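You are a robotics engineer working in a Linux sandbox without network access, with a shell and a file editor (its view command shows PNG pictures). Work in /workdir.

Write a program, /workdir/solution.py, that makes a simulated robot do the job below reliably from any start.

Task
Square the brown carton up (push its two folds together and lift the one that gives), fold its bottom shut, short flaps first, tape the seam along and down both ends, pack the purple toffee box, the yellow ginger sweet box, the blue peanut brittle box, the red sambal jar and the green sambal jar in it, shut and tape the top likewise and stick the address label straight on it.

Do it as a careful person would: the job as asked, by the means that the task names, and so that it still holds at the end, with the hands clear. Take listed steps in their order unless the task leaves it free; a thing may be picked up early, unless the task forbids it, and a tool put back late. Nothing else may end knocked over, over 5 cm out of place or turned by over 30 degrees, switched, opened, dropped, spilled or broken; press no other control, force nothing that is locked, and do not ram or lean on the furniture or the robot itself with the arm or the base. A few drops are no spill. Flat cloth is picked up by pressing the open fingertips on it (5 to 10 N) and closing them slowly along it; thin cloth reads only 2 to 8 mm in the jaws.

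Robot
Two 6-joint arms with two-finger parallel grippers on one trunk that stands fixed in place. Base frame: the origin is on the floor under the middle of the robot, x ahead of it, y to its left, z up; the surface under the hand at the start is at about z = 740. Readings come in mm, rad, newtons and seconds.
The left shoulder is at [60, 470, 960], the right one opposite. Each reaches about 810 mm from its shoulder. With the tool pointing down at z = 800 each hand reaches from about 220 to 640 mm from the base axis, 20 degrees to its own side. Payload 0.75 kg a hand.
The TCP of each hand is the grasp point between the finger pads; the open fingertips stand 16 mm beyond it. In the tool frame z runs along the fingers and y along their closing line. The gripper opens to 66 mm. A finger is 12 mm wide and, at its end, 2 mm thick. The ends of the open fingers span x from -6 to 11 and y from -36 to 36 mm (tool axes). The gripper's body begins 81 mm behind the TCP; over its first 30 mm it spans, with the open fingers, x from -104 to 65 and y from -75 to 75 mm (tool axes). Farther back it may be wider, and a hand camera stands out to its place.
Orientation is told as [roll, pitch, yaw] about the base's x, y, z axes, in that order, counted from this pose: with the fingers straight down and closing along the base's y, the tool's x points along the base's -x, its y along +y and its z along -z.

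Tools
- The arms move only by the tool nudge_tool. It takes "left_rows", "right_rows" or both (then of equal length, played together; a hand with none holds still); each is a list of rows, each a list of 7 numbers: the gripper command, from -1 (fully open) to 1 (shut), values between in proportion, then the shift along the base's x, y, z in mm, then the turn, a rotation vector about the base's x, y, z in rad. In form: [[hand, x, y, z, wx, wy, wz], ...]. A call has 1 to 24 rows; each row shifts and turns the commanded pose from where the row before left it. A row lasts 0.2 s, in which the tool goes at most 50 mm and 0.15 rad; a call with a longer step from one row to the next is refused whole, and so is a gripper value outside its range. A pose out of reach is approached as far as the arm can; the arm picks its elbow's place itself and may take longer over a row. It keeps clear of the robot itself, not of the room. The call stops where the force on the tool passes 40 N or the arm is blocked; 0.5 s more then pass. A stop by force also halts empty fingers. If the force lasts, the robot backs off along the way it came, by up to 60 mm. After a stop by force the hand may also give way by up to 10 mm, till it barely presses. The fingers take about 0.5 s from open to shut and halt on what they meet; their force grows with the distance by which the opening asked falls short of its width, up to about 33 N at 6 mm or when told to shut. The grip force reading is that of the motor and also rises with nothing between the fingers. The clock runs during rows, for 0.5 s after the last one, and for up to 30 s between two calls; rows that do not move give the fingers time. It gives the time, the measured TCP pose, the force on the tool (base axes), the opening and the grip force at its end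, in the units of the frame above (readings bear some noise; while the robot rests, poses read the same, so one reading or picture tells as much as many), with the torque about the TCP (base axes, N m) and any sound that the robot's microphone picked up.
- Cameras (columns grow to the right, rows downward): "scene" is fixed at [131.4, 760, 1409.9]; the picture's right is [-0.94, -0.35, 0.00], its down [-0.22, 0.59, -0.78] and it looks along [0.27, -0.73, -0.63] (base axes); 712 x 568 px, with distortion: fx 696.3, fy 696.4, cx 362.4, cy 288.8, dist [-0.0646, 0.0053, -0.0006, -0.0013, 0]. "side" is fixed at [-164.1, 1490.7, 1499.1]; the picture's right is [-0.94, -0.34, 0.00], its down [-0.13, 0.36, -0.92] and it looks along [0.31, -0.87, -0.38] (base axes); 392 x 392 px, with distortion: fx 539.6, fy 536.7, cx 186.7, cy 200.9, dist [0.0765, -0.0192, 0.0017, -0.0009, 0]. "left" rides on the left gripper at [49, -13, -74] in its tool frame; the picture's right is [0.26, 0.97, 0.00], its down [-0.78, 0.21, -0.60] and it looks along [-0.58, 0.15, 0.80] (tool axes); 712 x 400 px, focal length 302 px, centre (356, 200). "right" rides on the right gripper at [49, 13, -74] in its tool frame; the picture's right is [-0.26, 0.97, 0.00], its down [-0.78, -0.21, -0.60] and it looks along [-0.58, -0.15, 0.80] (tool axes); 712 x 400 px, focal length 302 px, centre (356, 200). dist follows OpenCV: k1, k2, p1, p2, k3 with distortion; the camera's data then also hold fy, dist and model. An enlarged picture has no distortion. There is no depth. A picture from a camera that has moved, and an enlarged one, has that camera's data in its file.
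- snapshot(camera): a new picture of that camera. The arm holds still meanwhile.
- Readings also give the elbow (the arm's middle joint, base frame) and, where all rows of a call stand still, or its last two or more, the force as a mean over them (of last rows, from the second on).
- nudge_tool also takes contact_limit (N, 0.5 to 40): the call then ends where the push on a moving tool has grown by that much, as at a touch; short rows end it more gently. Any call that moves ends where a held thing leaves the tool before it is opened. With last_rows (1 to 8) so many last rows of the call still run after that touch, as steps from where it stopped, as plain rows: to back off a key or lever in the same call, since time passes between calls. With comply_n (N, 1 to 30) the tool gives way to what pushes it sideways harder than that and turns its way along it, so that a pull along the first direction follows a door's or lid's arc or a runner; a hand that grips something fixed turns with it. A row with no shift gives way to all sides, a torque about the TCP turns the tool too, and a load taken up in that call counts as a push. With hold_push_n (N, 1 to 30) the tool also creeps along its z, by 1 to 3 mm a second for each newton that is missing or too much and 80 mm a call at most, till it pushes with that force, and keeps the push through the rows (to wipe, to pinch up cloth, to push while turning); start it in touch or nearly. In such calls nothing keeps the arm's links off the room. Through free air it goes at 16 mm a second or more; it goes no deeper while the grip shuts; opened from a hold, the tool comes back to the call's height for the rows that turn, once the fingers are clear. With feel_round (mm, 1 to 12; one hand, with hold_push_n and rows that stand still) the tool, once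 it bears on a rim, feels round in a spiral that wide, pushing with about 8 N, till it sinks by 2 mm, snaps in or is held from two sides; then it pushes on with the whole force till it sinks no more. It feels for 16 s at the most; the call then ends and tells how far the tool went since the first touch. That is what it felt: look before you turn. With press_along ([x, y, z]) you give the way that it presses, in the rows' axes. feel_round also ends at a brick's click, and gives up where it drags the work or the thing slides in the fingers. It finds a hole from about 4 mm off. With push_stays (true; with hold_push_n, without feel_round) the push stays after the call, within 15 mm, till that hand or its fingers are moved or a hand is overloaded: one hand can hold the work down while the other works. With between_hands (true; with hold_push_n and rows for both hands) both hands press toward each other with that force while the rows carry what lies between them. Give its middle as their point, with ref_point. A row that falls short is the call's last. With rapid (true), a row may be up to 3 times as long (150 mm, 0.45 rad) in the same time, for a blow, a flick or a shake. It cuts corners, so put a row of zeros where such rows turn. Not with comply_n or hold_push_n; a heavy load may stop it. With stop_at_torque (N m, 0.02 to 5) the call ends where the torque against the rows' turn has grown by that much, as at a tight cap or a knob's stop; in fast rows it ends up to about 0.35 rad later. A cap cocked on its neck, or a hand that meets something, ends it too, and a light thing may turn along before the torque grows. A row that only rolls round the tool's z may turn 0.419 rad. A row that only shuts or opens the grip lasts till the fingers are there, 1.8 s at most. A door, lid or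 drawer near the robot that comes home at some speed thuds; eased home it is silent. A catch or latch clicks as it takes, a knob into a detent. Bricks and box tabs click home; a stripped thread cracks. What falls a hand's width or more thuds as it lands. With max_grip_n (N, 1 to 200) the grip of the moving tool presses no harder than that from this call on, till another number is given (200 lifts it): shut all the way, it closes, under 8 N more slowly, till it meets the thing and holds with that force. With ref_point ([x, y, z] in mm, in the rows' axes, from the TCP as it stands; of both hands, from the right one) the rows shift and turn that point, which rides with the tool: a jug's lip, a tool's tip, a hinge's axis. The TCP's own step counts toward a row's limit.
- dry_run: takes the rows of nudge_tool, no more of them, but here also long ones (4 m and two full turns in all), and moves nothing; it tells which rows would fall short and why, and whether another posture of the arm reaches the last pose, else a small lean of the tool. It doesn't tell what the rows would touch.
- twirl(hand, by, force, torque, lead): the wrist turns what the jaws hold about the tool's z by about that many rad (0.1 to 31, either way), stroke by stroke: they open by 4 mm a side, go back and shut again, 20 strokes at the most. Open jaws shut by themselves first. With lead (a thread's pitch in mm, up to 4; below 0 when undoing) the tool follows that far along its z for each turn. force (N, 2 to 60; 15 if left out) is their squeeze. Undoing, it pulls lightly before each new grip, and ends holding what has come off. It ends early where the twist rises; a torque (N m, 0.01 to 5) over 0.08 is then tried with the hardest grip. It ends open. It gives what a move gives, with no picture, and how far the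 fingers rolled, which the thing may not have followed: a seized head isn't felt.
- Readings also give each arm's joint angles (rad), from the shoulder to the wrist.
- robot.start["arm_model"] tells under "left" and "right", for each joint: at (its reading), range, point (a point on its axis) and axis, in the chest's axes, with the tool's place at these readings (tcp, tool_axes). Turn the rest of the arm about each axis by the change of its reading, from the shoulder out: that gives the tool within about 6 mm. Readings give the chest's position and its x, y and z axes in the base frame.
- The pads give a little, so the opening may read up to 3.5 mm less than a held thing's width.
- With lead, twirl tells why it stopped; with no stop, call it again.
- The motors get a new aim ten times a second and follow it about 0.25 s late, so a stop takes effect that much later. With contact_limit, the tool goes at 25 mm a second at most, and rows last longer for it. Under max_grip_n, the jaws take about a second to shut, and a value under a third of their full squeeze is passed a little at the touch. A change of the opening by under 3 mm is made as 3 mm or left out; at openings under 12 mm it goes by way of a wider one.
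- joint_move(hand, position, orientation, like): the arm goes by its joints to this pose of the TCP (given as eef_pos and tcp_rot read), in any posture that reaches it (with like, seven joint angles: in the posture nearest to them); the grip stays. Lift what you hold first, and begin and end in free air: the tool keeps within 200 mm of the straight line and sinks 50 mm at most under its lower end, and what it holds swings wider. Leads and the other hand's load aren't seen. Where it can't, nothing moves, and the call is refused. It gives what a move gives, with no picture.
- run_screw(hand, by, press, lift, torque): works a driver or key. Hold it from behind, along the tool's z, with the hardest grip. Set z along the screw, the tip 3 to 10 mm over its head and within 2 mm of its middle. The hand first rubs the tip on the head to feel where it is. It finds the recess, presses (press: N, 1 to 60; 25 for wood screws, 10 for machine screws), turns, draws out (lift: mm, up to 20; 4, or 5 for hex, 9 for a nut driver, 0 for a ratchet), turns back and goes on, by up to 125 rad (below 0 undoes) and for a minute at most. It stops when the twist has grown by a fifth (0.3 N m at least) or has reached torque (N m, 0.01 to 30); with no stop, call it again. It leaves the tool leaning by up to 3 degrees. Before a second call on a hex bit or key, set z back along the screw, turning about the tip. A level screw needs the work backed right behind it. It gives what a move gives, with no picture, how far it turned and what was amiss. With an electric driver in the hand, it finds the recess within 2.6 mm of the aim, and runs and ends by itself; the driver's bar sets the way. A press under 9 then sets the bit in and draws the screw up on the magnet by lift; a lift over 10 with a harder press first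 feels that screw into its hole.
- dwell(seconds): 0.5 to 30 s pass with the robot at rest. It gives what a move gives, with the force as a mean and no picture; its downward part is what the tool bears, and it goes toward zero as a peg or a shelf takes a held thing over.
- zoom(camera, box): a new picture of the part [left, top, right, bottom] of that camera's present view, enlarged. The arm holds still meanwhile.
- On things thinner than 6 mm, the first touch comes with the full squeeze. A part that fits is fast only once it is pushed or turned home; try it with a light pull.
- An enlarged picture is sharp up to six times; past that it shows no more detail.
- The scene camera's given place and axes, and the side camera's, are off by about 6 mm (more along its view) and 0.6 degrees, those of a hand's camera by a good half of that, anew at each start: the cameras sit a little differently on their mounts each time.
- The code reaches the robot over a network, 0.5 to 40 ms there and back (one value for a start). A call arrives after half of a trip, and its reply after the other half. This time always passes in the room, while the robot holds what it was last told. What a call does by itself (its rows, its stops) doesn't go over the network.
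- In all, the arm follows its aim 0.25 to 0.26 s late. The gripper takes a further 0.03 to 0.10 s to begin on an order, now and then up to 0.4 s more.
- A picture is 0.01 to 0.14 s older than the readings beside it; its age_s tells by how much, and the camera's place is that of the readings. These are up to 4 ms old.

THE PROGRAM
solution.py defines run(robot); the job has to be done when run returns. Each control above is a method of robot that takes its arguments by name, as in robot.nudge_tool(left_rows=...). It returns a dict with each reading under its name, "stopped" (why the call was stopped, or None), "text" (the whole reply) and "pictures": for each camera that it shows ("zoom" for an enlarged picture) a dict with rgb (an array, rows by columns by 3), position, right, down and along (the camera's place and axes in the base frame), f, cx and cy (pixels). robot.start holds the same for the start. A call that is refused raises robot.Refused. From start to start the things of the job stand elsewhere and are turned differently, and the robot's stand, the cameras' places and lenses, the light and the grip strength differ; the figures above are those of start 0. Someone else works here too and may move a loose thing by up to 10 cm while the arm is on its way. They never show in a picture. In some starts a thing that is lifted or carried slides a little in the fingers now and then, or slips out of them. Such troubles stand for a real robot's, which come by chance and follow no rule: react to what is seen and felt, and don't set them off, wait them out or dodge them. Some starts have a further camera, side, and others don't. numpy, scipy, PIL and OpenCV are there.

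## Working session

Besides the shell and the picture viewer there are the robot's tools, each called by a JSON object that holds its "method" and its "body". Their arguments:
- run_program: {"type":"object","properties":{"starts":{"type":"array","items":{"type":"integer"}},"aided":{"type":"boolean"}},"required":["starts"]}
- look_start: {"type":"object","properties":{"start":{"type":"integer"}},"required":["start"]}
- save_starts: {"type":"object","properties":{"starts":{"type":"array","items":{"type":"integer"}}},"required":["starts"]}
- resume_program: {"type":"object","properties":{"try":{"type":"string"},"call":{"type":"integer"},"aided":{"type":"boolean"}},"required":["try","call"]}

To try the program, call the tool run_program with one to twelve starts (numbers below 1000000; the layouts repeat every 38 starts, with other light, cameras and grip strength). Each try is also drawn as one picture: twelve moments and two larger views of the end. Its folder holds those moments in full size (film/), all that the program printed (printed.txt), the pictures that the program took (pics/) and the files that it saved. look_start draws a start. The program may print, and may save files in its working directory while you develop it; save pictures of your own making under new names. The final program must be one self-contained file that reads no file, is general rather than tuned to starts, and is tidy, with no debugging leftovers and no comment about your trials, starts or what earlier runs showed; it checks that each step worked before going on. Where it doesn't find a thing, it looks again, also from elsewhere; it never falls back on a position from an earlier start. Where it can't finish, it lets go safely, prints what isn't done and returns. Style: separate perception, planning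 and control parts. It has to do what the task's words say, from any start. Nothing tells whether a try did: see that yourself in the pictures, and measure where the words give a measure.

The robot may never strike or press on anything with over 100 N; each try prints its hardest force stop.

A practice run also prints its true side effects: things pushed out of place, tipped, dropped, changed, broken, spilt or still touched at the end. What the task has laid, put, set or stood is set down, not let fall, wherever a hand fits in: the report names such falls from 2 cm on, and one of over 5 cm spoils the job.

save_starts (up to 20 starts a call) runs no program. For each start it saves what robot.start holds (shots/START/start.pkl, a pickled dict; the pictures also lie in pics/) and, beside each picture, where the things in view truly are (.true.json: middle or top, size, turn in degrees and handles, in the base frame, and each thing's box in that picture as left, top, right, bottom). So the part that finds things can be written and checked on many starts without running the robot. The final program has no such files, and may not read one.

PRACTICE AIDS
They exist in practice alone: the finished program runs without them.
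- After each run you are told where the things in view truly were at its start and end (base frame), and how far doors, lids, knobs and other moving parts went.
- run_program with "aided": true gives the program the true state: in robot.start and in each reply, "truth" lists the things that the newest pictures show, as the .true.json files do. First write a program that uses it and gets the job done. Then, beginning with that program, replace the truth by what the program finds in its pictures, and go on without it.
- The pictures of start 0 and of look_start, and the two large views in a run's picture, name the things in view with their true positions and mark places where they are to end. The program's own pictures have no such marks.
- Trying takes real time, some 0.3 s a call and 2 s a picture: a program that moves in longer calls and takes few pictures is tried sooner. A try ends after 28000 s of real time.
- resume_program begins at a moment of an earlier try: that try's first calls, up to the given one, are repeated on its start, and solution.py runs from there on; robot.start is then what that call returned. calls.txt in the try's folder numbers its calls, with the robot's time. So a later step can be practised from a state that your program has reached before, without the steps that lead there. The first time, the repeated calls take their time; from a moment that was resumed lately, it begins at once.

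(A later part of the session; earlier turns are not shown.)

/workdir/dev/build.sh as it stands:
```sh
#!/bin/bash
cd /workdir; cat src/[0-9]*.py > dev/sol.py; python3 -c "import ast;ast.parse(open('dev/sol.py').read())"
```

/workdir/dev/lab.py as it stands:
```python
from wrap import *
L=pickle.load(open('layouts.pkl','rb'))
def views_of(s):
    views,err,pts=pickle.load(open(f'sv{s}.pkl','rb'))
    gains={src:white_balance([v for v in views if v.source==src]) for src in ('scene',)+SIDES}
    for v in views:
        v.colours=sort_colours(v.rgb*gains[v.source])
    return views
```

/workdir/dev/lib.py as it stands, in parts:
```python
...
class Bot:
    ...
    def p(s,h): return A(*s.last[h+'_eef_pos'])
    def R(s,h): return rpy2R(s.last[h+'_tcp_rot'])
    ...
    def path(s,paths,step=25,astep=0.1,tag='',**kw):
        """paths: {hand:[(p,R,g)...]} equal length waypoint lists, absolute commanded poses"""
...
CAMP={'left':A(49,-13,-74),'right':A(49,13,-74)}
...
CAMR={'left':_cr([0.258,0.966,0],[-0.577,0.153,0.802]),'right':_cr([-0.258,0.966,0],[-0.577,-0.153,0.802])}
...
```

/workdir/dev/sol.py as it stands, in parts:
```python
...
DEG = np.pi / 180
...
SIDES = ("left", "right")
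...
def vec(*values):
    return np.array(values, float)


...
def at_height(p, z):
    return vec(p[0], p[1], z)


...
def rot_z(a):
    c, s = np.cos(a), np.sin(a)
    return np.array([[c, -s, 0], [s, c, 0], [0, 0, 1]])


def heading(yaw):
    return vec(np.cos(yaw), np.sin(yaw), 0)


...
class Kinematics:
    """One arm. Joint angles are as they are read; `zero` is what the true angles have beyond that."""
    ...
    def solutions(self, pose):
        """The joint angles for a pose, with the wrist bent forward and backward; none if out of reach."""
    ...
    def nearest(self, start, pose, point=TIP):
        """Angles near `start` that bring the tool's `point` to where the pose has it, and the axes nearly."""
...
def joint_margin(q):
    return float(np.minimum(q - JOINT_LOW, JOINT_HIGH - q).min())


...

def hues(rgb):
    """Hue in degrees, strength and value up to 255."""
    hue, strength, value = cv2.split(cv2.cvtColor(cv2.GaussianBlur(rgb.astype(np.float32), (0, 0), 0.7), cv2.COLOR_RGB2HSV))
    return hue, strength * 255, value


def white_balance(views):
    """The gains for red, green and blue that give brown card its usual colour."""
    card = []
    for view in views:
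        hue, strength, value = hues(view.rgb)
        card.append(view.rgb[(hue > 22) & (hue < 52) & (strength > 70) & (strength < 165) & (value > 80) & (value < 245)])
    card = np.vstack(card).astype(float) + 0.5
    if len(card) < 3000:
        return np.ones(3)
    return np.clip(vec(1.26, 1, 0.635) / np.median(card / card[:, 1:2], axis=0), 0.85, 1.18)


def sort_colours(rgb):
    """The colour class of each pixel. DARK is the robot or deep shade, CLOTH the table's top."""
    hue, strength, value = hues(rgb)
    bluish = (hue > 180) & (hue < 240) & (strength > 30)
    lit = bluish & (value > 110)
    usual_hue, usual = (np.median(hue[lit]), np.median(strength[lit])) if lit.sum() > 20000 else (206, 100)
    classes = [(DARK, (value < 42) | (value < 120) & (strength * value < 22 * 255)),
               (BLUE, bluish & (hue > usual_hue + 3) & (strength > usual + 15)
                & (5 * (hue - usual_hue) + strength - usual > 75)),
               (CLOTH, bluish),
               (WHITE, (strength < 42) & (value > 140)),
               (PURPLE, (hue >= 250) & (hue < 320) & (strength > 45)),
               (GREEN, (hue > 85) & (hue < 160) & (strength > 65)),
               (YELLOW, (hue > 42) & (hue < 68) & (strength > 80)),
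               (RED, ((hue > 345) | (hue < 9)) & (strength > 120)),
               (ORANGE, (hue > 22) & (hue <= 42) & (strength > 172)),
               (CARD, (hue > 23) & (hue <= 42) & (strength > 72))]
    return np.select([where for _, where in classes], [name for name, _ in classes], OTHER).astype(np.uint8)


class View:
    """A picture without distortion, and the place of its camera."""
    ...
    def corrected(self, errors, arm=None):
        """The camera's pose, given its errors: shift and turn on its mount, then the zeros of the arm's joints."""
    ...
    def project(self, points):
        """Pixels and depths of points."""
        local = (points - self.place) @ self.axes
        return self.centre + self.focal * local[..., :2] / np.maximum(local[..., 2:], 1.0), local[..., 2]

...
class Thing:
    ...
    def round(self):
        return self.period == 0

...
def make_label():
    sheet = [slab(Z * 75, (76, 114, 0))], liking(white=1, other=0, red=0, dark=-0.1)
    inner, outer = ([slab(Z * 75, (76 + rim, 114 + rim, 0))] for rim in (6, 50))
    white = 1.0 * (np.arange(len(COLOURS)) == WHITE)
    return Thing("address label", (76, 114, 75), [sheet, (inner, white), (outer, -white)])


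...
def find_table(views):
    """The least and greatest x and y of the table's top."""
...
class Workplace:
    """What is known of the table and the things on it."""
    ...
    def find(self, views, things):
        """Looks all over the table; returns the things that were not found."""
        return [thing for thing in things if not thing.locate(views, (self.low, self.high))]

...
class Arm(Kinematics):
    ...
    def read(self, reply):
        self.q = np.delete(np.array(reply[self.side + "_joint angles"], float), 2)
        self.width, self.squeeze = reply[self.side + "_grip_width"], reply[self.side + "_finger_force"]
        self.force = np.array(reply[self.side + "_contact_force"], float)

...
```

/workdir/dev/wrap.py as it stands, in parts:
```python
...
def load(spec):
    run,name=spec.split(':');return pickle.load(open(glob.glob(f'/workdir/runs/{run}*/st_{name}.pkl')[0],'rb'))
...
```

```bash
cd /workdir; ls runs/093_start1 runs/093_start1/pics | head -60; cat dev/mksurvey.py | head -30; cat dev/last.py dev/pv.py; ls -la dev/sv*.pkl; grep -n "sv" dev/*.py | head
```

```text
runs/093_start1:
calls.txt
film
film.png
log.txt
pics
printed.txt
rec.pkl
solution.py
st_fail.pkl

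runs/093_start1/pics:
000_left.json
000_left.png
000_right.json
000_right.png
000_scene.json
000_scene.png
000_side.json
000_side.png
008_left.json
008_left.png
009_right.json
009_right.png
013_left.json
013_left.png
014_right.json
014_right.png
017_left.json
017_left.png
018_right.json
018_right.png
019_scene.json
019_scene.png
022_left.json
022_left.png
024_right.json
024_right.png
027_left.json
027_left.png
028_right.json
028_right.png
032_left.json
032_left.png
033_right.json
033_right.png
037_left.json
037_left.png
038_right.json
038_right.png
039_scene.json
039_scene.png
042_left.json
042_left.png
043_right.json
043_right.png
047_left.json
047_left.png
048_right.json
048_right.png
for f in ('10_geometry','30_planning','40_control'): exec(open(f'/workdir/src/{f}.py').read())
import lib,pickle
np.set_printoptions(precision=2,suppress=True,linewidth=200)
rng=np.random.default_rng(2)
OB=[TABLE_BLOCK,*STAND,Block((760,55,800),(300,480,200)),Block((800,55,900),(260,480,240)),Block((500,0,770),(700,1500,100))]
gx,gy=np.meshgrid(np.arange(200,780,45.),np.arange(-760,660,45.));G=np.c_[gx.ravel(),gy.ravel(),0*gx.ravel()+740]
G=G[~((G[:,0]>630)&(abs(G[:,1]-55)<220))]
def cam(a,q,x):
    p,R=a.chain(q+x[:6])[:2];C=R@lib.CAMR[a.side];return p+R@lib.CAMP[a.side]+C@x[6:9],C@rot(x[9:12])
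def see(P,C):
    d=(G-P)@C;u=356+301.5*d[:,0]/d[:,2];v=200+301.5*d[:,1]/d[:,2]
    fing=MK[np.clip(v,0,399).astype(int),np.clip(u,0,711).astype(int)]==0
    return u,v,(d[:,2]>50)&(u>8)&(u<704)&(v>8)&(v<392)&~fing&(np.linalg.norm(d,axis=1)<520)
sig=np.r_[.15*DEG,[2*DEG]*5,[3]*3,[.4*DEG]*3,[.1*DEG]*6]
out={}
for side in SIDES:
    MK=cv2.imread('mask.png',0)[:,712*(side=='right'):][:,:712];print((MK>0).mean());a=Arm(side);a.width=66;sg=-a.sign;cands=[];work=[]
    while len(cands)<900 or len(work)<80:
        p=vec(rng.uniform(220,600),sg*rng.uniform(-100,680),rng.uniform(760,1120))
        R=rot(np.r_[rng.uniform(-.9,.9,2),0])@rot_z(rng.uniform(-3,3))@lib.R0;S=a.solutions((p,R))
        if not S or joint_margin(S[0])<.1 or abs(S[0][3])>1.7 or S[0][4]<.35: continue
        q=S[0]
        if p[2]<950 and sg*p[1]<480 and len(work)<80: work.append(q)
        pts,r=arm_balls(a,q)
        if arm_clearance(a,q,OB)<55 or (sg*pts[:,1]-r).min()<25: continue
        u,v,ok=see(*cam(a,q,np.zeros(12)))
        if ok.sum()<35: continue
        J=[]
        for k in range(12):
            x=np.zeros(12);x[k]=sig[k]*1e-3;P,C=cam(a,q,x);P0,C0=cam(a,q,0*x);d=(G-P0)@C0@C.T;H=P+d*((740-P[2])/d[:,2])[:,None];J.append((H-G)[:,:2]*1e3)
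"""last.py run n [w]: montage of the last n pictures of any source"""
import sys,glob,cv2,numpy as np
run,n=sys.argv[1],int(sys.argv[2]);w=int(sys.argv[3]) if len(sys.argv)>3 else 520
f=sorted(glob.glob(f'/workdir/runs/{run}*/pics/*.png'),key=lambda p:(p.split('/')[-3],int(p.split('/')[-1].split('_')[0])))
if len(sys.argv)>4: f=[x for x in f if any(k in x for k in sys.argv[4].split(','))]
ims=[]
for x in f[-n:]:
    im=cv2.imread(x);h=w*3//4;k=min(w/im.shape[1],h/im.shape[0]);im=cv2.resize(im,None,fx=k,fy=k,interpolation=cv2.INTER_AREA if k<1 else cv2.INTER_CUBIC)
    o=np.zeros((h,w,3),np.uint8);o[:im.shape[0],:im.shape[1]]=im[:h,:w];cv2.putText(o,x.split('/')[-1][:-4],(4,14),0,.5,(0,255,255),1);ims.append(o)
n=min(len(ims),max(1,1600//w));ims+=[ims[0]*0]*(-len(ims)%n)
cv2.imwrite('/workdir/dev/v.png',np.vstack([np.hstack(ims[i:i+n]) for i in range(0,len(ims),n)]))
"""pv.py run source first count [crop x0 y0 x1 y1]: montage of a run's pictures"""
import sys,glob,cv2,numpy as np
run,src=sys.argv[1:3];f=sorted(glob.glob(f'/workdir/runs/{run}*/pics/*_{src}.png'),key=lambda p:int(p.split('/')[-1].split('_')[0]))
sel=sys.argv[3];f=[f[int(i)] for i in sel.split(',')] if ',' in sel else f[slice(*[int(x) if x else None for x in sel.split(':')])]
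ims=[]
for x in f:
    im=cv2.imread(x)
    if len(sys.argv)>4:
        x0,y0,x1,y1=map(int,sys.argv[4:8]);im=im[y0:y1,x0:x1]
    w=int(sys.argv[8]) if len(sys.argv)>8 else 400
    im=cv2.resize(im,(w,im.shape[0]*w//im.shape[1]),interpolation=cv2.INTER_AREA if im.shape[1]>w else cv2.INTER_CUBIC);cv2.putText(im,x.split('/')[-1][:-4],(4,14),0,.5,(0,255,255),1);ims.append(im)
n=min(len(ims),max(1,1600//w));ims+=[ims[0]*0]*(-len(ims)%n)
cv2.imwrite('/workdir/dev/v.png',np.vstack([np.hstack(ims[i:i+n]) for i in range(0,len(ims),n)]))
-rw-r--r-- 1 agent agent 30647357 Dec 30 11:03 dev/sv0.pkl
-rw-r--r-- 1 agent agent 19542419 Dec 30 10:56 dev/sv12.pkl
-rw-r--r-- 1 agent agent 30634930 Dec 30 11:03 dev/sv13.pkl
-rw-r--r-- 1 agent agent 30655250 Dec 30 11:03 dev/sv26.pkl
-rw-r--r-- 1 agent agent 30653114 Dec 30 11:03 dev/sv3.pkl
-rw-r--r-- 1 agent agent 30650703 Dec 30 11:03 dev/sv36.pkl
-rw-r--r-- 1 agent agent 19563381 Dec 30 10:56 dev/sv5.pkl
-rw-r--r-- 1 agent agent 30648726 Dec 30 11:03 dev/sv9.pkl
dev/lab.py:4:    views,err,pts=pickle.load(open(f'sv{s}.pkl','rb'))
dev/t2.py:11:    V,T,P=pickle.load(open(f'sv{s}.pkl','rb'))
```

View /workdir/runs/093_start1/film.png

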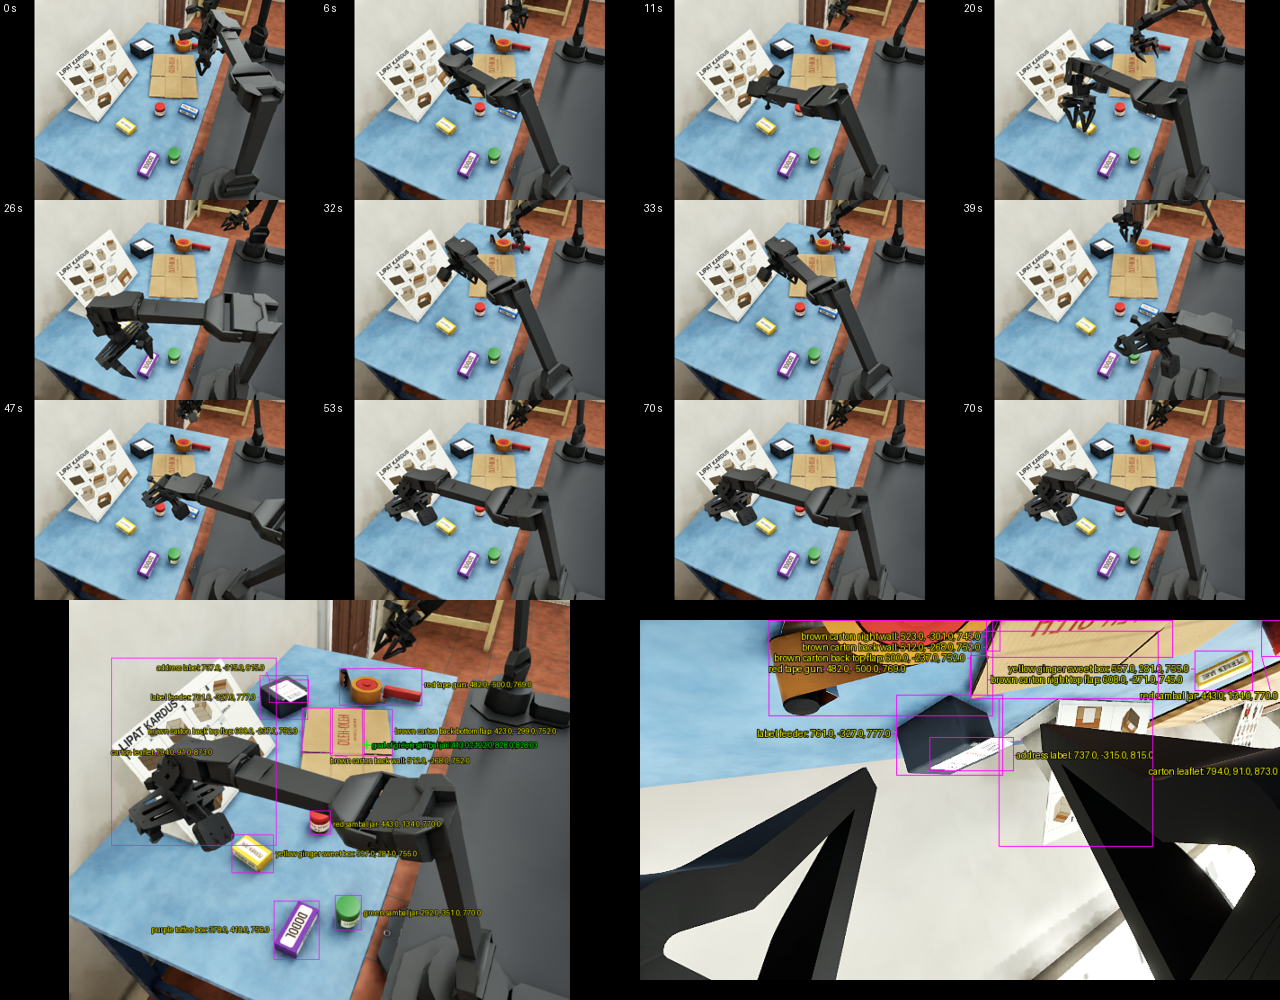

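```bash
cd /workdir; cat runs/093_start1/pics/008_left.json; echo; head -14 runs/093_start1/calls.txt | cut -c1-200; df -h /workdir | tail -1; du -sh runs; ls runs/093_start1/pics | tail -12; python3 - <<'E'
import sys;sys.path.insert(0,'dev')
from wrap import *
j,n,T=load('093_start1:fail')
print({k:np.r_[v[:3],v[3:]/DEG] for k,v in j.eyes.errors.items()},j.eyes.gains,j.place.low,j.place.high)
for t in j.place.things: print(t.name,t.place,t.found)
E
```

```text
{"position": [442.2, 276.0, 1020.7], "right": [0.6626, 0.4879, -0.5682], "down": [0.7325, -0.5804, 0.3559], "along": [-0.1561, -0.652, -0.742], "f": 301.5, "cx": 356.0, "cy": 200.0, "age_s": 0.036}
1 0.8 s joint_move
2 1.5 s joint_move
3 4.3 s nudge_tool
4 6.2 s nudge_tool
5 6.9 s nudge_tool
6 8.0 s dwell
7 8.0 s snapshot
8 8.0 s snapshot
9 10.4 s nudge_tool
10 11.4 s dwell
11 11.4 s snapshot
12 11.5 s snapshot
13 14.0 s nudge_tool
14 15.0 s dwell
/dev/vda        252G  4.2G   77G   6% /
2.4G	runs
056_left.json
056_left.png
057_right.json
057_right.png
058_scene.json
058_scene.png
062_left.json
062_left.png
063_right.json
063_right.png
064_scene.json
064_scene.png
{'left': array([ 0.7,  0.8,  1.4,  0. ,  0. , -0.1,  1.2, -0.3,  0.1, -4.9,  0.2,  2.5]), 'right': array([ 2.5, -0.9, -1.5, -0.1, -0.2, -0.2,  0.5, -0.2, -0.1, -0. , -1.6,  0.7]), 'scene': array([ 9.4, -0.5, -3.8, -0.1, -0.3, -0.6])} {'scene': array([1.1, 1. , 0.9]), 'left': array([1.1, 1. , 0.9]), 'right': array([1.2, 1. , 0.9])} [ 595. -760.] [935. 350.]
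purple toffee box None (np.float64(0.0), np.float64(0.0))
yellow ginger sweet box [559.6 286.7 740. ] (np.float64(17753.499987185), np.float64(0.8139364290128559))
blue peanut brittle box [ 737.4 -308.3  740. ] (np.float64(1665.0), np.float64(0.8875739633238515))
red sambal jar None (np.float64(0.0), np.float64(0.0))
green sambal jar None (np.float64(0.0), np.float64(0.0))
tape gun [800.9 -21.8 740. ] (np.float64(8755.5), np.float64(0.9998857991206532))
address label [ 656.5 -510.5  740. ] (np.float64(29155.0), np.float64(0.7823422232795669))
flat carton [ 489.5 -186.   740. ] (np.float64(642109.100011766), np.float64(0.9759993591726792))
```

```bash
cd /workdir/dev; grep -n "CAMP\|CAMR" lib.py | head -4; cat ../runs/093_start1/pics/019_scene.json; cat >> lab.py <<'E'
import json,lib
class _A: pass
def pic(path,errors=None,gains=None):
    d=json.load(open(path[:-4]+'.json'));d['rgb']=cv2.imread(path)[...,::-1];src=path[:-4].split('_')[-1];a=None
    if src in SIDES:
        C=np.column_stack([d['right'],d['down'],d['along']]);R=Rotation.from_matrix(C@lib.CAMR[src].T).as_matrix();p=vec(*d['position'])-R@lib.CAMP[src]
        k=Kinematics(src);S=k.solutions((p,R));a=_A();a.q=S[0] if S else vec(*WATCH[src])
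        if not S or joint_margin(a.q)<0: a.q=k.nearest(np.clip(a.q,JOINT_LOW,JOINT_HIGH),(p,R))
    v=View(d,src,a,(gains or {}).get(src,1.0));v.name=path.split('/')[-1]
    if errors: v.place,v.axes=v.corrected(errors[src],Kinematics(src) if a else None)
    return v
def pics(run): return sorted([p for p in glob.glob(f'/workdir/runs/{run}/pics/*.png') if not p.split('/')[-1].startswith('000') and 'zoom' not in p and 'side' not in p],key=lambda p:int(p.split('/')[-1].split('_')[0]))
def job_of(run,step=None):
    f=glob.glob(f'/workdir/runs/{run}/st_{step or "*"}.pkl');return pickle.load(open(sorted(f)[0],'rb'))
def survey_of(run):
    j=job_of(run)[0];V=[pic(p,j.eyes.errors) for p in pics(run)[:27]]
    gains={src:white_balance([v for v in V if v.source==src]) for src in ('scene',)+SIDES}
    for v in V: v.gains=gains[v.source];v.colours=sort_colours(v.rgb*v.gains)
    return V
PAL=np.array([(0,0,0),(128,128,128),(120,200,255),(170,120,60),(255,255,255),(160,0,200),(255,255,0),(0,0,255),(255,0,0),(0,200,0),(255,140,0)],np.uint8)
def show(V,w=400,out='v.png'):
    ims=[]
    for v in V:
        for im in (v.rgb,PAL[v.colours]):
            h=w*9//16;k=min(w/im.shape[1],h/im.shape[0]);im=cv2.resize(im,None,fx=k,fy=k,interpolation=cv2.INTER_AREA);o=np.zeros((h,w,3),np.uint8);o[:im.shape[0],:im.shape[1]]=im[:h,:w];ims.append(o)
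    n=max(1,1600//w);ims+=[ims[0]*0]*(-len(ims)%n)
    cv2.imwrite('/workdir/dev/'+out,np.vstack([np.hstack(ims[i:i+n]) for i in range(0,len(ims),n)])[...,::-1])
E
python3 - <<'E'
from lab import *
V=survey_of('093_start1');print([ (v.gains*100) for v in V[:7]]);show([V[i] for i in (0,1,2,3,6,7,8,9)])
E
```

```text
138:CAMP={'left':A(49,-13,-74),'right':A(49,13,-74)}
141:CAMR={'left':_cr([0.258,0.966,0],[-0.577,0.153,0.802]),'right':_cr([-0.258,0.966,0],[-0.577,-0.153,0.802])}
143:    d=R@CAMR[h]@unit([(px[0]-356)/301.5,(px[1]-200)/301.5,1])
144:    return np.asarray(target,float)-d*dist-R@CAMP[h]
{"position": [189.3, 770.9, 1551.8], "right": [-0.9304, -0.3666, 0.0], "down": [-0.2661, 0.6753, -0.6878], "along": [0.2522, -0.6399, -0.7259], "f": 586.6, "cx": 362.4, "cy": 288.8, "fy": 586.6, "dist": [-0.0646, 0.0053, -0.0006, -0.0013, 0], "model": "radial", "age_s": 0.035}[array([109.6, 100. ,  87.6]), array([116.2, 100. ,  85.8]), array([109.6, 100. ,  87.6]), array([116.2, 100. ,  85.8]), array([109.6, 100. ,  87.6]), array([116.2, 100. ,  85.8]), array([108.9, 100. ,  91. ])]
```

View /workdir/dev/v.png

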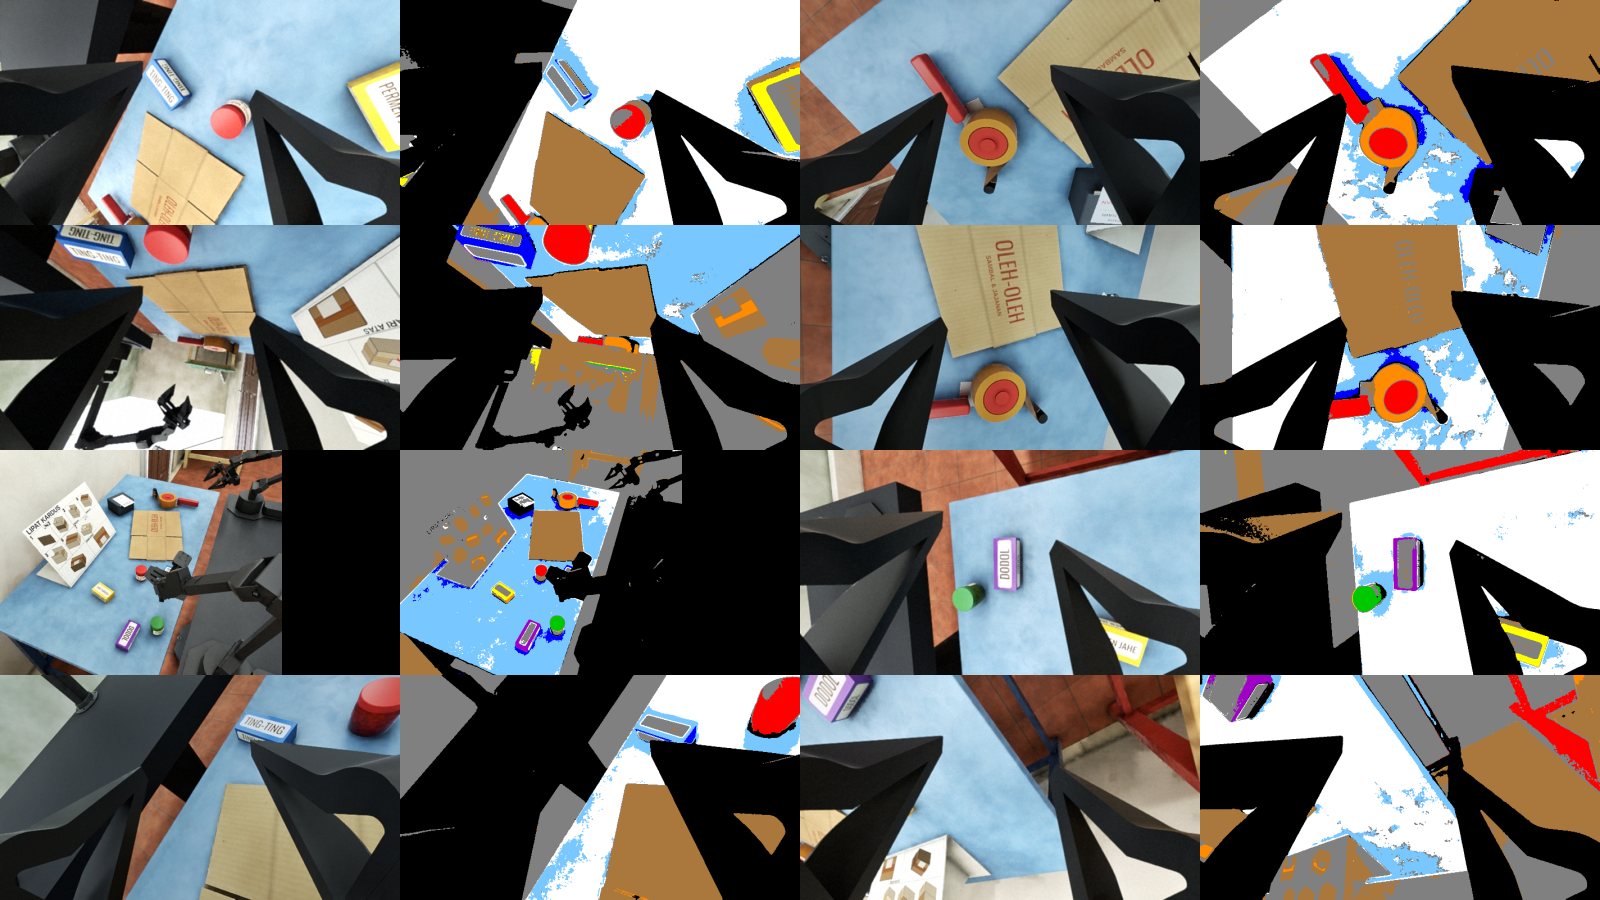

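```bash
cd /workdir/dev; cat > t7.py <<'E'
from lab import *
np.set_printoptions(precision=2)
def samp(V,P,f):
    o=[]
    for v in V:
        px,d=v.project(P);ok=(d>60)&(d<(1500 if v.source=='scene' else 500))&(px>=0).all(1)&(px<np.array(v.rgb.shape[1::-1])-1).all(1)
        c=v.rgb[px[ok,1].astype(int),px[ok,0].astype(int)].astype(float)+.5;o.append(c[f(c)])
    o=np.vstack(o);return np.r_[np.median(o/o[:,1:2],0)[[0,2]],np.median(o[:,1])] if len(o)>5 else np.zeros(3)
g=np.array([(a,b,0) for a in np.linspace(-.5,.5,15) for b in np.linspace(-.5,.5,15)])
for s,V in [(s,survey_of(f'093_start{s}')) for s in (0,1,3,9,13,19,20,28)]+[(s,views_of(s)) for s in (26,36,5,12)]:
    T=L[s];o=f'{s:2d}'
    pts=lambda n,size,z,sh=0:at_height(T[n]['centre'],z)+(g*size+X*sh)@rot_z(T[n]['yaw']*DEG).T
    for src in ('scene',)+SIDES:
        W=[v for v in V if v.source==src]
        card=samp(W,pts('brown carton',(380,240,0),748,85),lambda c:(c[:,0]>c[:,2]*1.15)&(c[:,1]>80)&(c.max(1)<250))
        white=samp(W,np.vstack([pts('address label',(60,90,0),815),pts('purple toffee box',(85,24,0),772),pts('yellow ginger sweet box',(70,24,0),770)]),lambda c:(c.min(1)>0.75*c.max(1))&(c[:,1]>140)&(c.max(1)<252))
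        cloth=samp(W,vec(480,0,740)+g*(400,1100,0),lambda c:(c[:,2]>c[:,0]*1.15)&(c[:,1]>80)&(c.max(1)<252))
        o+=' | '+' '.join('%.2f,%.2f,%3d'%tuple(x) for x in (card,white,cloth))
    print(o)
E
python3 t7.py
```

```text
 0 | 1.25,0.66,161 1.02,0.96,218 0.74,1.21,157 | 1.32,0.63,147 1.06,0.91,223 0.83,1.12,154 | 1.30,0.64,153 1.07,0.96,210 0.81,1.15,149
 1 | 1.16,0.70,183 1.02,0.98,228 0.77,1.13,181 | 1.15,0.73,193 1.03,0.97,220 0.81,1.12,205 | 1.08,0.75,177 0.95,1.03,229 0.77,1.14,181
 3 | 1.26,0.63,108 1.01,0.97,212 0.71,1.22,114 | 1.21,0.66,111 0.98,0.96,223 0.68,1.24,122 | 1.27,0.63,138 1.03,0.96,227 0.73,1.19,132
 9 | 1.32,0.60,129 1.02,0.97,228 0.82,1.12,144 | 1.33,0.59,163 1.08,0.87,202 0.84,1.07,178 | 1.28,0.61,159 1.02,0.97,235 0.80,1.11,162
13 | 1.24,0.61,161 1.03,0.96,206 0.77,1.12,158 | 1.25,0.61,153 1.00,0.93,243 0.80,1.09,161 | 1.22,0.63,170 1.00,0.98,245 0.79,1.12,164
19 | 1.24,0.63,135 1.01,0.91,223 0.72,1.18,140 | 1.24,0.63,126 1.02,0.93,214 0.74,1.17,134 | 1.24,0.63,150 1.03,0.92,234 0.75,1.16,152
20 | 0.00,0.00,  0 0.00,0.00,  0 0.00,0.00,  0 | 1.30,0.61,125 1.02,0.92,225 0.76,1.15,135 | 1.25,0.62,130 0.97,0.98,221 0.73,1.16,125
28 | 1.23,0.70,150 1.04,0.98,198 0.75,1.24,158 | 1.25,0.70,143 1.05,0.97,233 0.76,1.21,147 | 1.25,0.71,184 1.05,0.99,194 0.77,1.22,180
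26 | 1.22,0.67,154 1.03,0.97,216 0.70,1.24,150 | 1.19,0.69,167 1.02,0.97,188 0.73,1.20,175 | 1.23,0.67,150 1.02,0.97,229 0.75,1.18,152
36 | 1.18,0.69,175 1.01,0.97,218 0.75,1.19,179 | 1.36,0.62,143 1.09,0.91,223 0.85,1.10,154 | 1.22,0.68,160 1.00,1.00,227 0.78,1.18,154
 5 | 1.22,0.69,128 1.00,0.95,208 0.68,1.33,127 | 1.23,0.70,144 1.00,0.97,242 0.71,1.29,144 | 1.20,0.70,152 0.97,1.02,213 0.70,1.28,149
12 | 1.23,0.65,152 1.00,0.99,222 0.74,1.19,154 | 1.20,0.67,169 1.03,0.95,235 0.77,1.15,183 | 1.21,0.66,153 1.01,0.98,227 0.78,1.13,163
```

```bash
cd /workdir/dev; cat > t8.py <<'E'
from lab import *
import os
if not os.path.exists('svall.pkl'):
    pickle.dump([(s,survey_of(f'093_start{s}')) for s in (0,1,3,9,13,19,20,28)]+[(s,views_of(s)) for s in (26,36)],open('svall.pkl','wb'))
for s,V in pickle.load(open('svall.pkl','rb')):
    o=f'{s:2d}'
    for src in ('scene',)+SIDES:
        W=[v for v in V if v.source==src]
        if not W: o+=' | none';continue
        c=np.vstack([cv2.blur(v.rgb,(3,3))[::2,::2].reshape(-1,3) for v in W]).astype(float)
        c=c[(c.min(1)>0.82*c.max(1))&(c[:,1]>170)&(c.max(1)<250)]
        r=c/c[:,1:2];m=np.median(r,0)
        o+=' | %.2f,%.2f n%6d'%(m[0],m[2],len(c))
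        c=np.vstack([cv2.blur(v.rgb,(5,5))[::2,::2].reshape(-1,3) for v in W]).astype(float)
        c=c[(c.min(1)>0.7*c.max(1))&(c[:,1]>25)&(c.max(1)<80)];m=np.median(c/c[:,1:2],0);o+=' dk %.2f,%.2f'%(m[0],m[2])
    print(o)
E
python3 t8.py; ls ../runs/093_start20/pics | head -50 | tr '\n' ' '
```

```text
 0 | 1.02,0.95 n 47866 dk 1.03,1.00 | 1.07,0.93 n 41790 dk 1.10,0.94 | 1.07,0.92 n 83680 dk 1.10,0.94
 1 | 1.00,0.95 n 61314 dk 0.97,0.98 | 1.01,0.95 n 49758 dk 0.97,1.00 | 0.95,0.98 n 84483 dk 0.90,1.02
 3 | 0.99,0.96 n 15428 dk 0.92,1.03 | 0.97,0.99 n 26147 dk 0.91,1.03 | 1.02,0.93 n 52309 dk 0.97,0.98
 9 | 1.04,0.94 n 18654 dk 1.05,0.95 | 0.88,1.03 n 70836 dk 1.11,0.87 | 1.04,0.92 n 80489 dk 1.07,0.90
13 | 1.02,0.89 n 67895 dk 1.02,0.93 | 1.02,0.91 n 62015 dk 1.05,0.89 | 1.02,0.92 n 90587 dk 1.04,0.91
19 | 0.99,0.90 n 43034 dk 0.94,1.00 | 1.00,0.95 n 27905 dk 0.96,0.97 | 1.01,0.91 n 58675 dk 0.97,0.95
20 | 1.00,0.96 n 55593 dk 1.00,0.97 | 1.02,0.92 n 46373 dk 1.03,0.93 | 0.98,0.93 n 37584 dk 0.98,0.93
28 | 1.01,0.99 n 32734 dk 0.96,1.12 | 1.03,0.98 n 57714 dk 1.00,1.09 | 1.04,0.97 n 73056 dk 1.00,1.08
26 | 1.00,0.96 n 37708 dk 0.96,1.04 | 0.99,0.97 n 33042 dk 0.94,1.05 | 1.02,0.94 n 60272 dk 0.97,1.01
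36 | 0.99,0.97 n 28938 dk 0.98,1.03 | 0.95,1.04 n 33693 dk 1.12,0.94 | 1.02,0.96 n 82378 dk 1.03,1.00
000_left.json 000_left.png 000_right.json 000_right.png 000_scene.json 000_scene.png 000_side.json 000_side.png 008_left.json 008_left.png 009_right.json 009_right.png 013_left.json 013_left.png 014_right.json 014_right.png 017_left.json 017_left.png 018_right.json 018_right.png 019_scene.json 019_scene.png 022_left.json 022_left.png 023_right.json 023_right.png 027_left.json 027_left.png 028_right.json 028_right.png 032_left.json 032_left.png 033_right.json 033_right.png 037_left.json 037_left.png 038_right.json 038_right.png 039_scene.json 039_scene.png 042_left.json 042_left.png 043_right.json 043_right.png 047_left.json 047_left.png 048_right.json 048_right.png 051_left.json 051_left.png 
```

```bash
cd /workdir/dev; cat ../runs/093_start20/pics/019_scene.json; python3 - <<'E'
from lab import *
for s in (0,1,3,9,13,19,20,28):
    j=job_of(f'093_start{s}')[0];print(s,{k:np.r_[v[:3],v[3:]/DEG] for k,v in j.eyes.errors.items()})
A=dict(pickle.load(open('svall.pkl','rb')))
show([v for s in (20,19,13,9) for v in A[s] if v.source=='scene'][::3]+[A[20][i] for i in (1,3,5,8)])
E
```

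```text
{"position": [-951.2, -1398.3, 2022.0], "right": [0.7133, -0.7008, 0.0], "down": [-0.3365, -0.3425, -0.8772], "along": [0.6148, 0.6257, -0.4801], "f": 724.2, "cx": 362.4, "cy": 288.8, "fy": 724.2, "dist": [-0.0646, 0.0053, -0.0006, -0.0013, 0], "model": "radial", "age_s": 0.081}0 {'left': array([-0.5, -3.5, -3. ,  0.1,  0.2,  0.1, -0.6, -0.3,  0.4,  0.4,  0.2,  1. ]), 'right': array([-1.1, -3.3, -1.3, -0.2, -0.1,  0.2,  0. , -0.3,  0.1,  1.1, -1.6,  4.6]), 'scene': array([ 0.4, -6.6,  0.8, -0.4, -0.2, -0.7])}
1 {'left': array([ 0.7,  0.8,  1.4,  0. ,  0. , -0.1,  1.2, -0.3,  0.1, -4.9,  0.2,  2.5]), 'right': array([ 2.5, -0.9, -1.5, -0.1, -0.2, -0.2,  0.5, -0.2, -0.1, -0. , -1.6,  0.7]), 'scene': array([ 9.4, -0.5, -3.8, -0.1, -0.3, -0.6])}
3 {'left': array([ 2.2, -1.8,  6.5,  0.3,  0.1, -0.1,  0.1,  0.4, -0.3,  1.1, -1.7,  1.8]), 'right': array([-1.2, -6.3,  1.2, -0. , -0.2, -0.1,  0.8,  0.3,  0.2, -3.7, -0.7, -0.5]), 'scene': array([-10.5,   8.8,   8.2,  -0.6,  -0.5,  -0.4])}
9 {'left': array([ 1.2, -2. , -1.3, -0.3, -0. ,  0.1, -1. ,  0.2,  0. ,  1.7,  1.4, -3.1]), 'right': array([ 2.4, -0.6, -3.5,  0.1, -0.2, -0.1,  0.1,  0.1, -0.1,  0.7, -0.3,  2.3]), 'scene': array([ 6.3,  2.6, -7.1,  0.1,  0.3, -0.7])}
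13 {'left': array([ 1.3,  0.7, -0. , -0.1,  0.2, -0.1, -1. ,  0. , -0. ,  2.6,  0.8,  4.2]), 'right': array([-1.5,  0. , -6.4,  0.1, -0. ,  0.2, -0.7, -0. , -0.2,  1.7,  1.2,  2.7]), 'scene': array([ 6.7,  1.7,  0.7, -0.1, -0.2,  0.1])}
19 {'left': array([ 0.6, -1.2, -6.1,  0.2, -0. , -0.1,  0.6,  0.3, -0.1, -1.4,  1.3,  2.1]), 'right': array([ 4.6, -0.4,  1.6, -0. ,  0.2, -0.1,  0.2,  0.2,  0.2, -0.9,  1.5, -1.6]), 'scene': array([-1. ,  6. , -9.1, -0. ,  0.1, -0.5])}
20 {'left': array([ 2.5, -1. ,  4.3, -0.1,  0.1,  0.2,  0. ,  0. ,  0. ,  1.8, -3.4, -3.2]), 'right': array([ 1. , -3.1,  3.7,  0.2, -0.1,  0.1,  0.5,  0.2, -0.1, -3.4, -0.5,  3.7]), 'scene': array([-3.6,  4.7, -0.8,  0.1,  0.3,  0.4])}
28 {'left': array([ 0.4, -0.7,  5. ,  0.4,  0.1,  0.2, -0.9, -0. , -0.2,  2.2, -1.2, -3.2]), 'right': array([ 1.5,  1.3,  0.8, -0.3, -0.1,  0. , -0. ,  0.1, -0.3, -0.1, -1.7,  3.1]), 'scene': array([-11.2,   1.8,  -2.8,  -0. ,  -0.4,   0.3])}
```

View /workdir/dev/v.png

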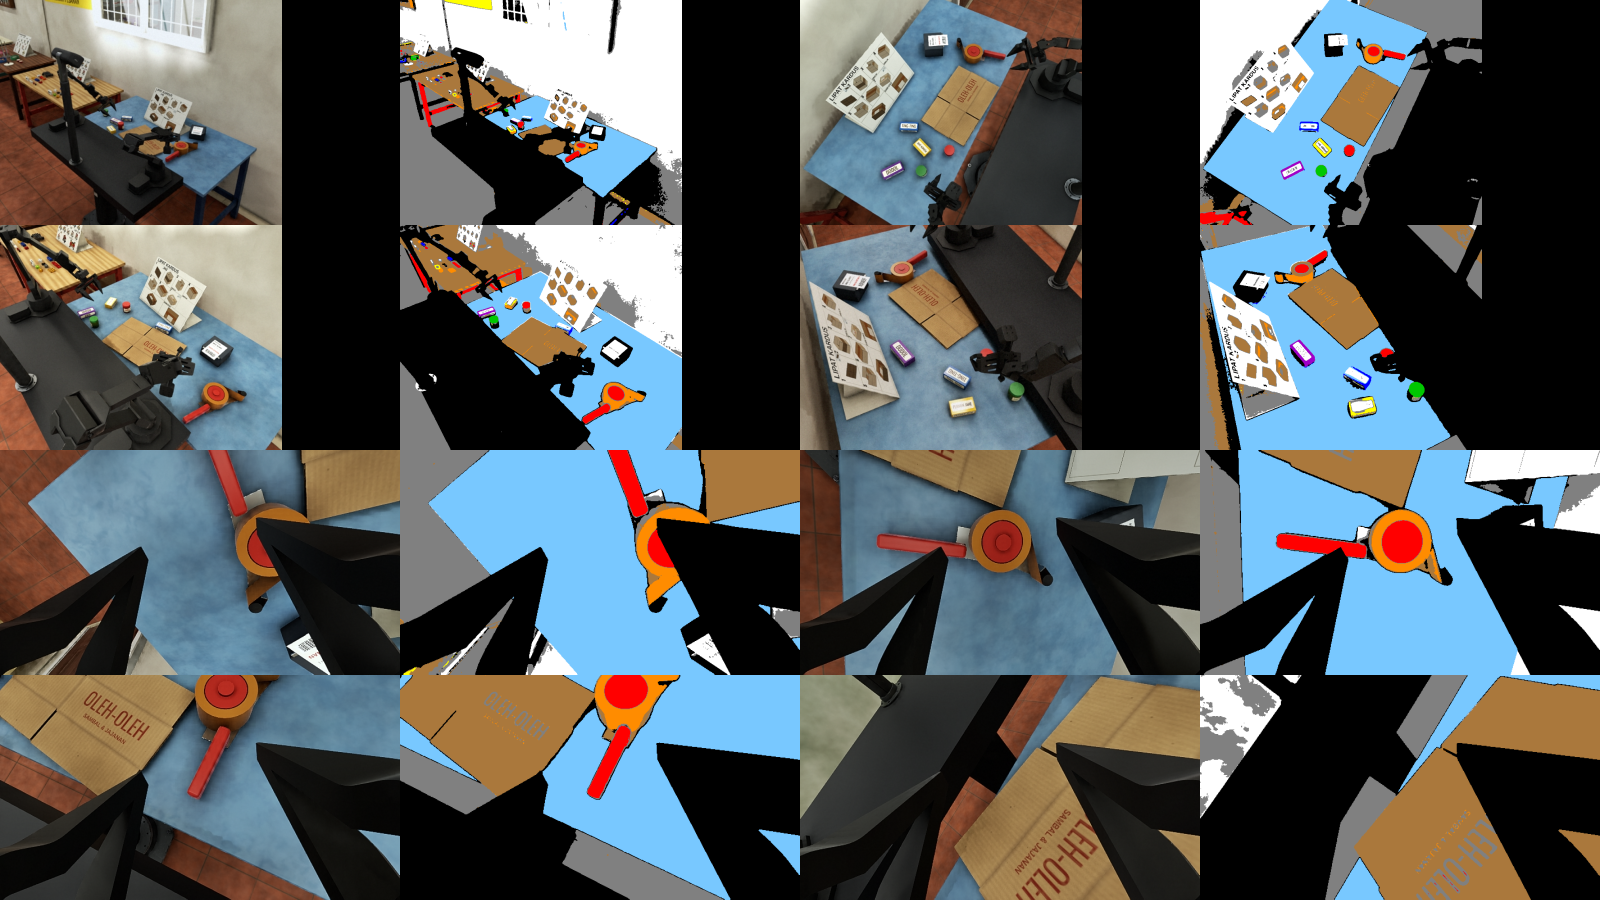

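```bash
cd /workdir; cat > dev/ed.py <<'E'
def sub(f,a,b,n=1):
    f=f if '/' in f else __import__('glob').glob(f'/workdir/src/{f}*.py')[0]
    s=open(f).read(); assert a in s,(f,a[:60]); open(f,'w').write(s.replace(a,b) if n==0 else s.replace(a,b,n))
def between(f,a,b,new):
    """replace from the start of a up to the start of b (b None: the end)"""
    f=__import__('glob').glob(f'/workdir/src/{f}*.py')[0];s=open(f).read();i=s.index(a);k=s.index(b,i+1) if b else len(s);open(f,'w').write(s[:i]+new+s[k:])
E
cd dev; python3 - <<'E'
from ed import *
between('20','def white_balance','def sort_colours','''def white_balance(views):
    """Gains for red, green and blue that make the robot's black about neutral and give brown card its usual hue."""
    pixels = np.vstack([cv2.blur(view.rgb, (5, 5))[::3, ::3].reshape(-1, 3) for view in views]) + 0.5
    red, green, blue = pixels.T
    ratios = pixels / green[:, None]
    black = (pixels.min(axis=1) > 0.7 * pixels.max(axis=1)) & (green > 25) & (green < 80)
    gains = np.median(ratios[black], axis=0) ** -0.55 if black.sum() > 300 else np.ones(3)
    hue, strength, value = (part.ravel() for part in hues((pixels * gains)[:, None], 0.01))
    card = (hue > 24) & (hue < 48) & (strength > 70) & (strength < 165) & (value > 80) & (value < 245)
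    if card.sum() > 300:
        red, _, blue = np.median(ratios[card], axis=0) * gains
        gains[0] *= np.clip((blue + (1 - blue) * 60 / 35) / red, 0.95, 1.05)
    return gains


''')
sub('20','''    red, green, blue = pixels.T
    ratios = pixels / green[:, None]
    black = (pixels.min(axis=1) > 0.7 * pixels.max(axis=1)) & (green > 25) & (green < 80)''','''    ratios = pixels / pixels[:, 1:2]
    black = (pixels.min(axis=1) > 0.7 * pixels.max(axis=1)) & (pixels[:, 1] > 25) & (pixels[:, 1] < 80)''')
sub('20','def hues(rgb):','def hues(rgb, blur=0.7):');sub('20','(0, 0), 0.7)','(0, 0), blur)')
sub('20','(strength > 72))]','(strength > 66))]')
sub('22','white = 1.0 * (np.arange','white = 3.0 * (np.arange')
E
bash build.sh; cat > t9.py <<'E'
from lab import *
import time
A=pickle.load(open('svall.pkl','rb'));S=[int(x) for x in sys.argv[1:]]
for s,V in A:
    if S and s not in S: continue
    gains={src:white_balance([v for v in V if v.source==src]) for src in ('scene',)+SIDES}
    for v in V: v.colours=sort_colours(v.rgb*gains[v.source])
    w=Workplace();w.low,w.high=find_table(V);t0=time.time();w.find(V,w.things);o=f'{s} {w.low}{w.high}'
    for t in w.things:
        n='brown carton' if 'flat' in t.name else t.name;T=L[s].get(n)
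        e=None if t.place is None else t.place[:2] if not T else (t.place-vec(*T['centre'])-(heading(T['yaw']*DEG)*85 if 'brown' in n else 0))[:2]
        o+=f" {t.name[:3]}{None if e is None else e.round().astype(int)}{t.found[1]:.2f}"
    print(o,f'{time.time()-t0:.0f}s',flush=True)
    if S: show([V[i] for i in (0,1,2,3,6,7,8,9)])
E
python3 t9.py 0 1 3 9 13 > /tmp/a.txt & python3 t9.py 19 20 28 26 36 >/tmp/b.txt; wait; cat /tmp/a.txt /tmp/b.txt; python3 t9.py 1 >/dev/null
```

```text
0 [ 185. -760.][880. 580.] pur[2 3]0.90 yel[3 4]0.84 blu[1 2]0.75 red[0 1]0.94 gre[-1  2]0.93 tap[ 381 -468]0.98 add[7 5]0.94 fla[3 2]0.96 13s
1 [ 235. -770.][940. 585.] pur[0 5]0.95 yel[2 6]0.91 blu[1 4]0.75 red[2 4]0.89 gre[-1  5]0.92 tap[ 492 -496]0.98 add[11  4]0.90 fla[8 1]0.97 9s
3 [ 180. -770.][880. 570.] pur[ 4 -3]0.95 yel[ 5 -3]0.98 blu[ 3 -4]0.75 red[ 4 -1]0.97 gre[ 4 -2]0.95 tap[ 457 -505]0.96 add[-1 -7]0.94 fla[ 2 -5]0.97 12s
9 [ 140. -815.][830. 525.] pur[-1  2]0.94 yel[-4  2]0.89 blu[-3  2]0.74 red[-2  1]0.96 gre[-5  0]0.96 tap[ 358 -430]0.98 add[1 3]0.97 fla[ 0 -1]0.97 11s
13 [ 180. -820.][870. 520.] pur[-4 -2]0.94 yel[-3 -1]0.87 blu[-3  0]0.77 red[-3 -1]0.96 gre[-2 -1]0.91 tap[ 366 -562]0.99 add[-1  0]0.98 fla[-2 -2]0.96 10s
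19 [ 275. -820.][965. 525.] pur[-6  0]0.93 yel[-6  0]0.95 blu[-6 -1]0.84 red[-6  0]0.95 gre[-5  0]0.96 tap[ 474 -505]0.97 add[-11  -2]0.90 fla[-7 -1]0.96 11s
20 [ 235. -735.][940. 620.] pur[10 -6]0.94 yel[ 9 -4]0.92 blu[10 -6]0.78 red[ 8 -4]0.96 gre[11 -5]0.97 tap[ 452 -352]0.98 add[ 2 -9]0.89 fla[ 7 -6]0.97 12s
28 [ 190. -760.][885. 575.] pur[ 6 -2]0.90 yel[ 7 -1]0.94 blu[7 0]0.81 red[ 7 -1]0.96 gre[6 0]0.96 tap[ 449 -501]0.97 add[10  0]0.93 fla[ 9 -1]0.96 10s
26 [ 275. -665.][970. 680.] pur[-5  4]0.88 yel[-6  4]0.94 blu[-6  5]0.84 red[-5  5]0.93 gre[-5  3]0.93 tap[ 476 -366]0.98 add[ 0 11]0.94 fla[-2  5]0.96 10s
36 [ 235. -730.][945. 650.] pur[3 3]0.92 yel[4 4]0.89 blu[6 2]0.80 red[4 3]0.96 gre[3 2]0.93 tap[ 450 -418]0.97 add[9 8]0.96 fla[5 2]0.96 8s
```

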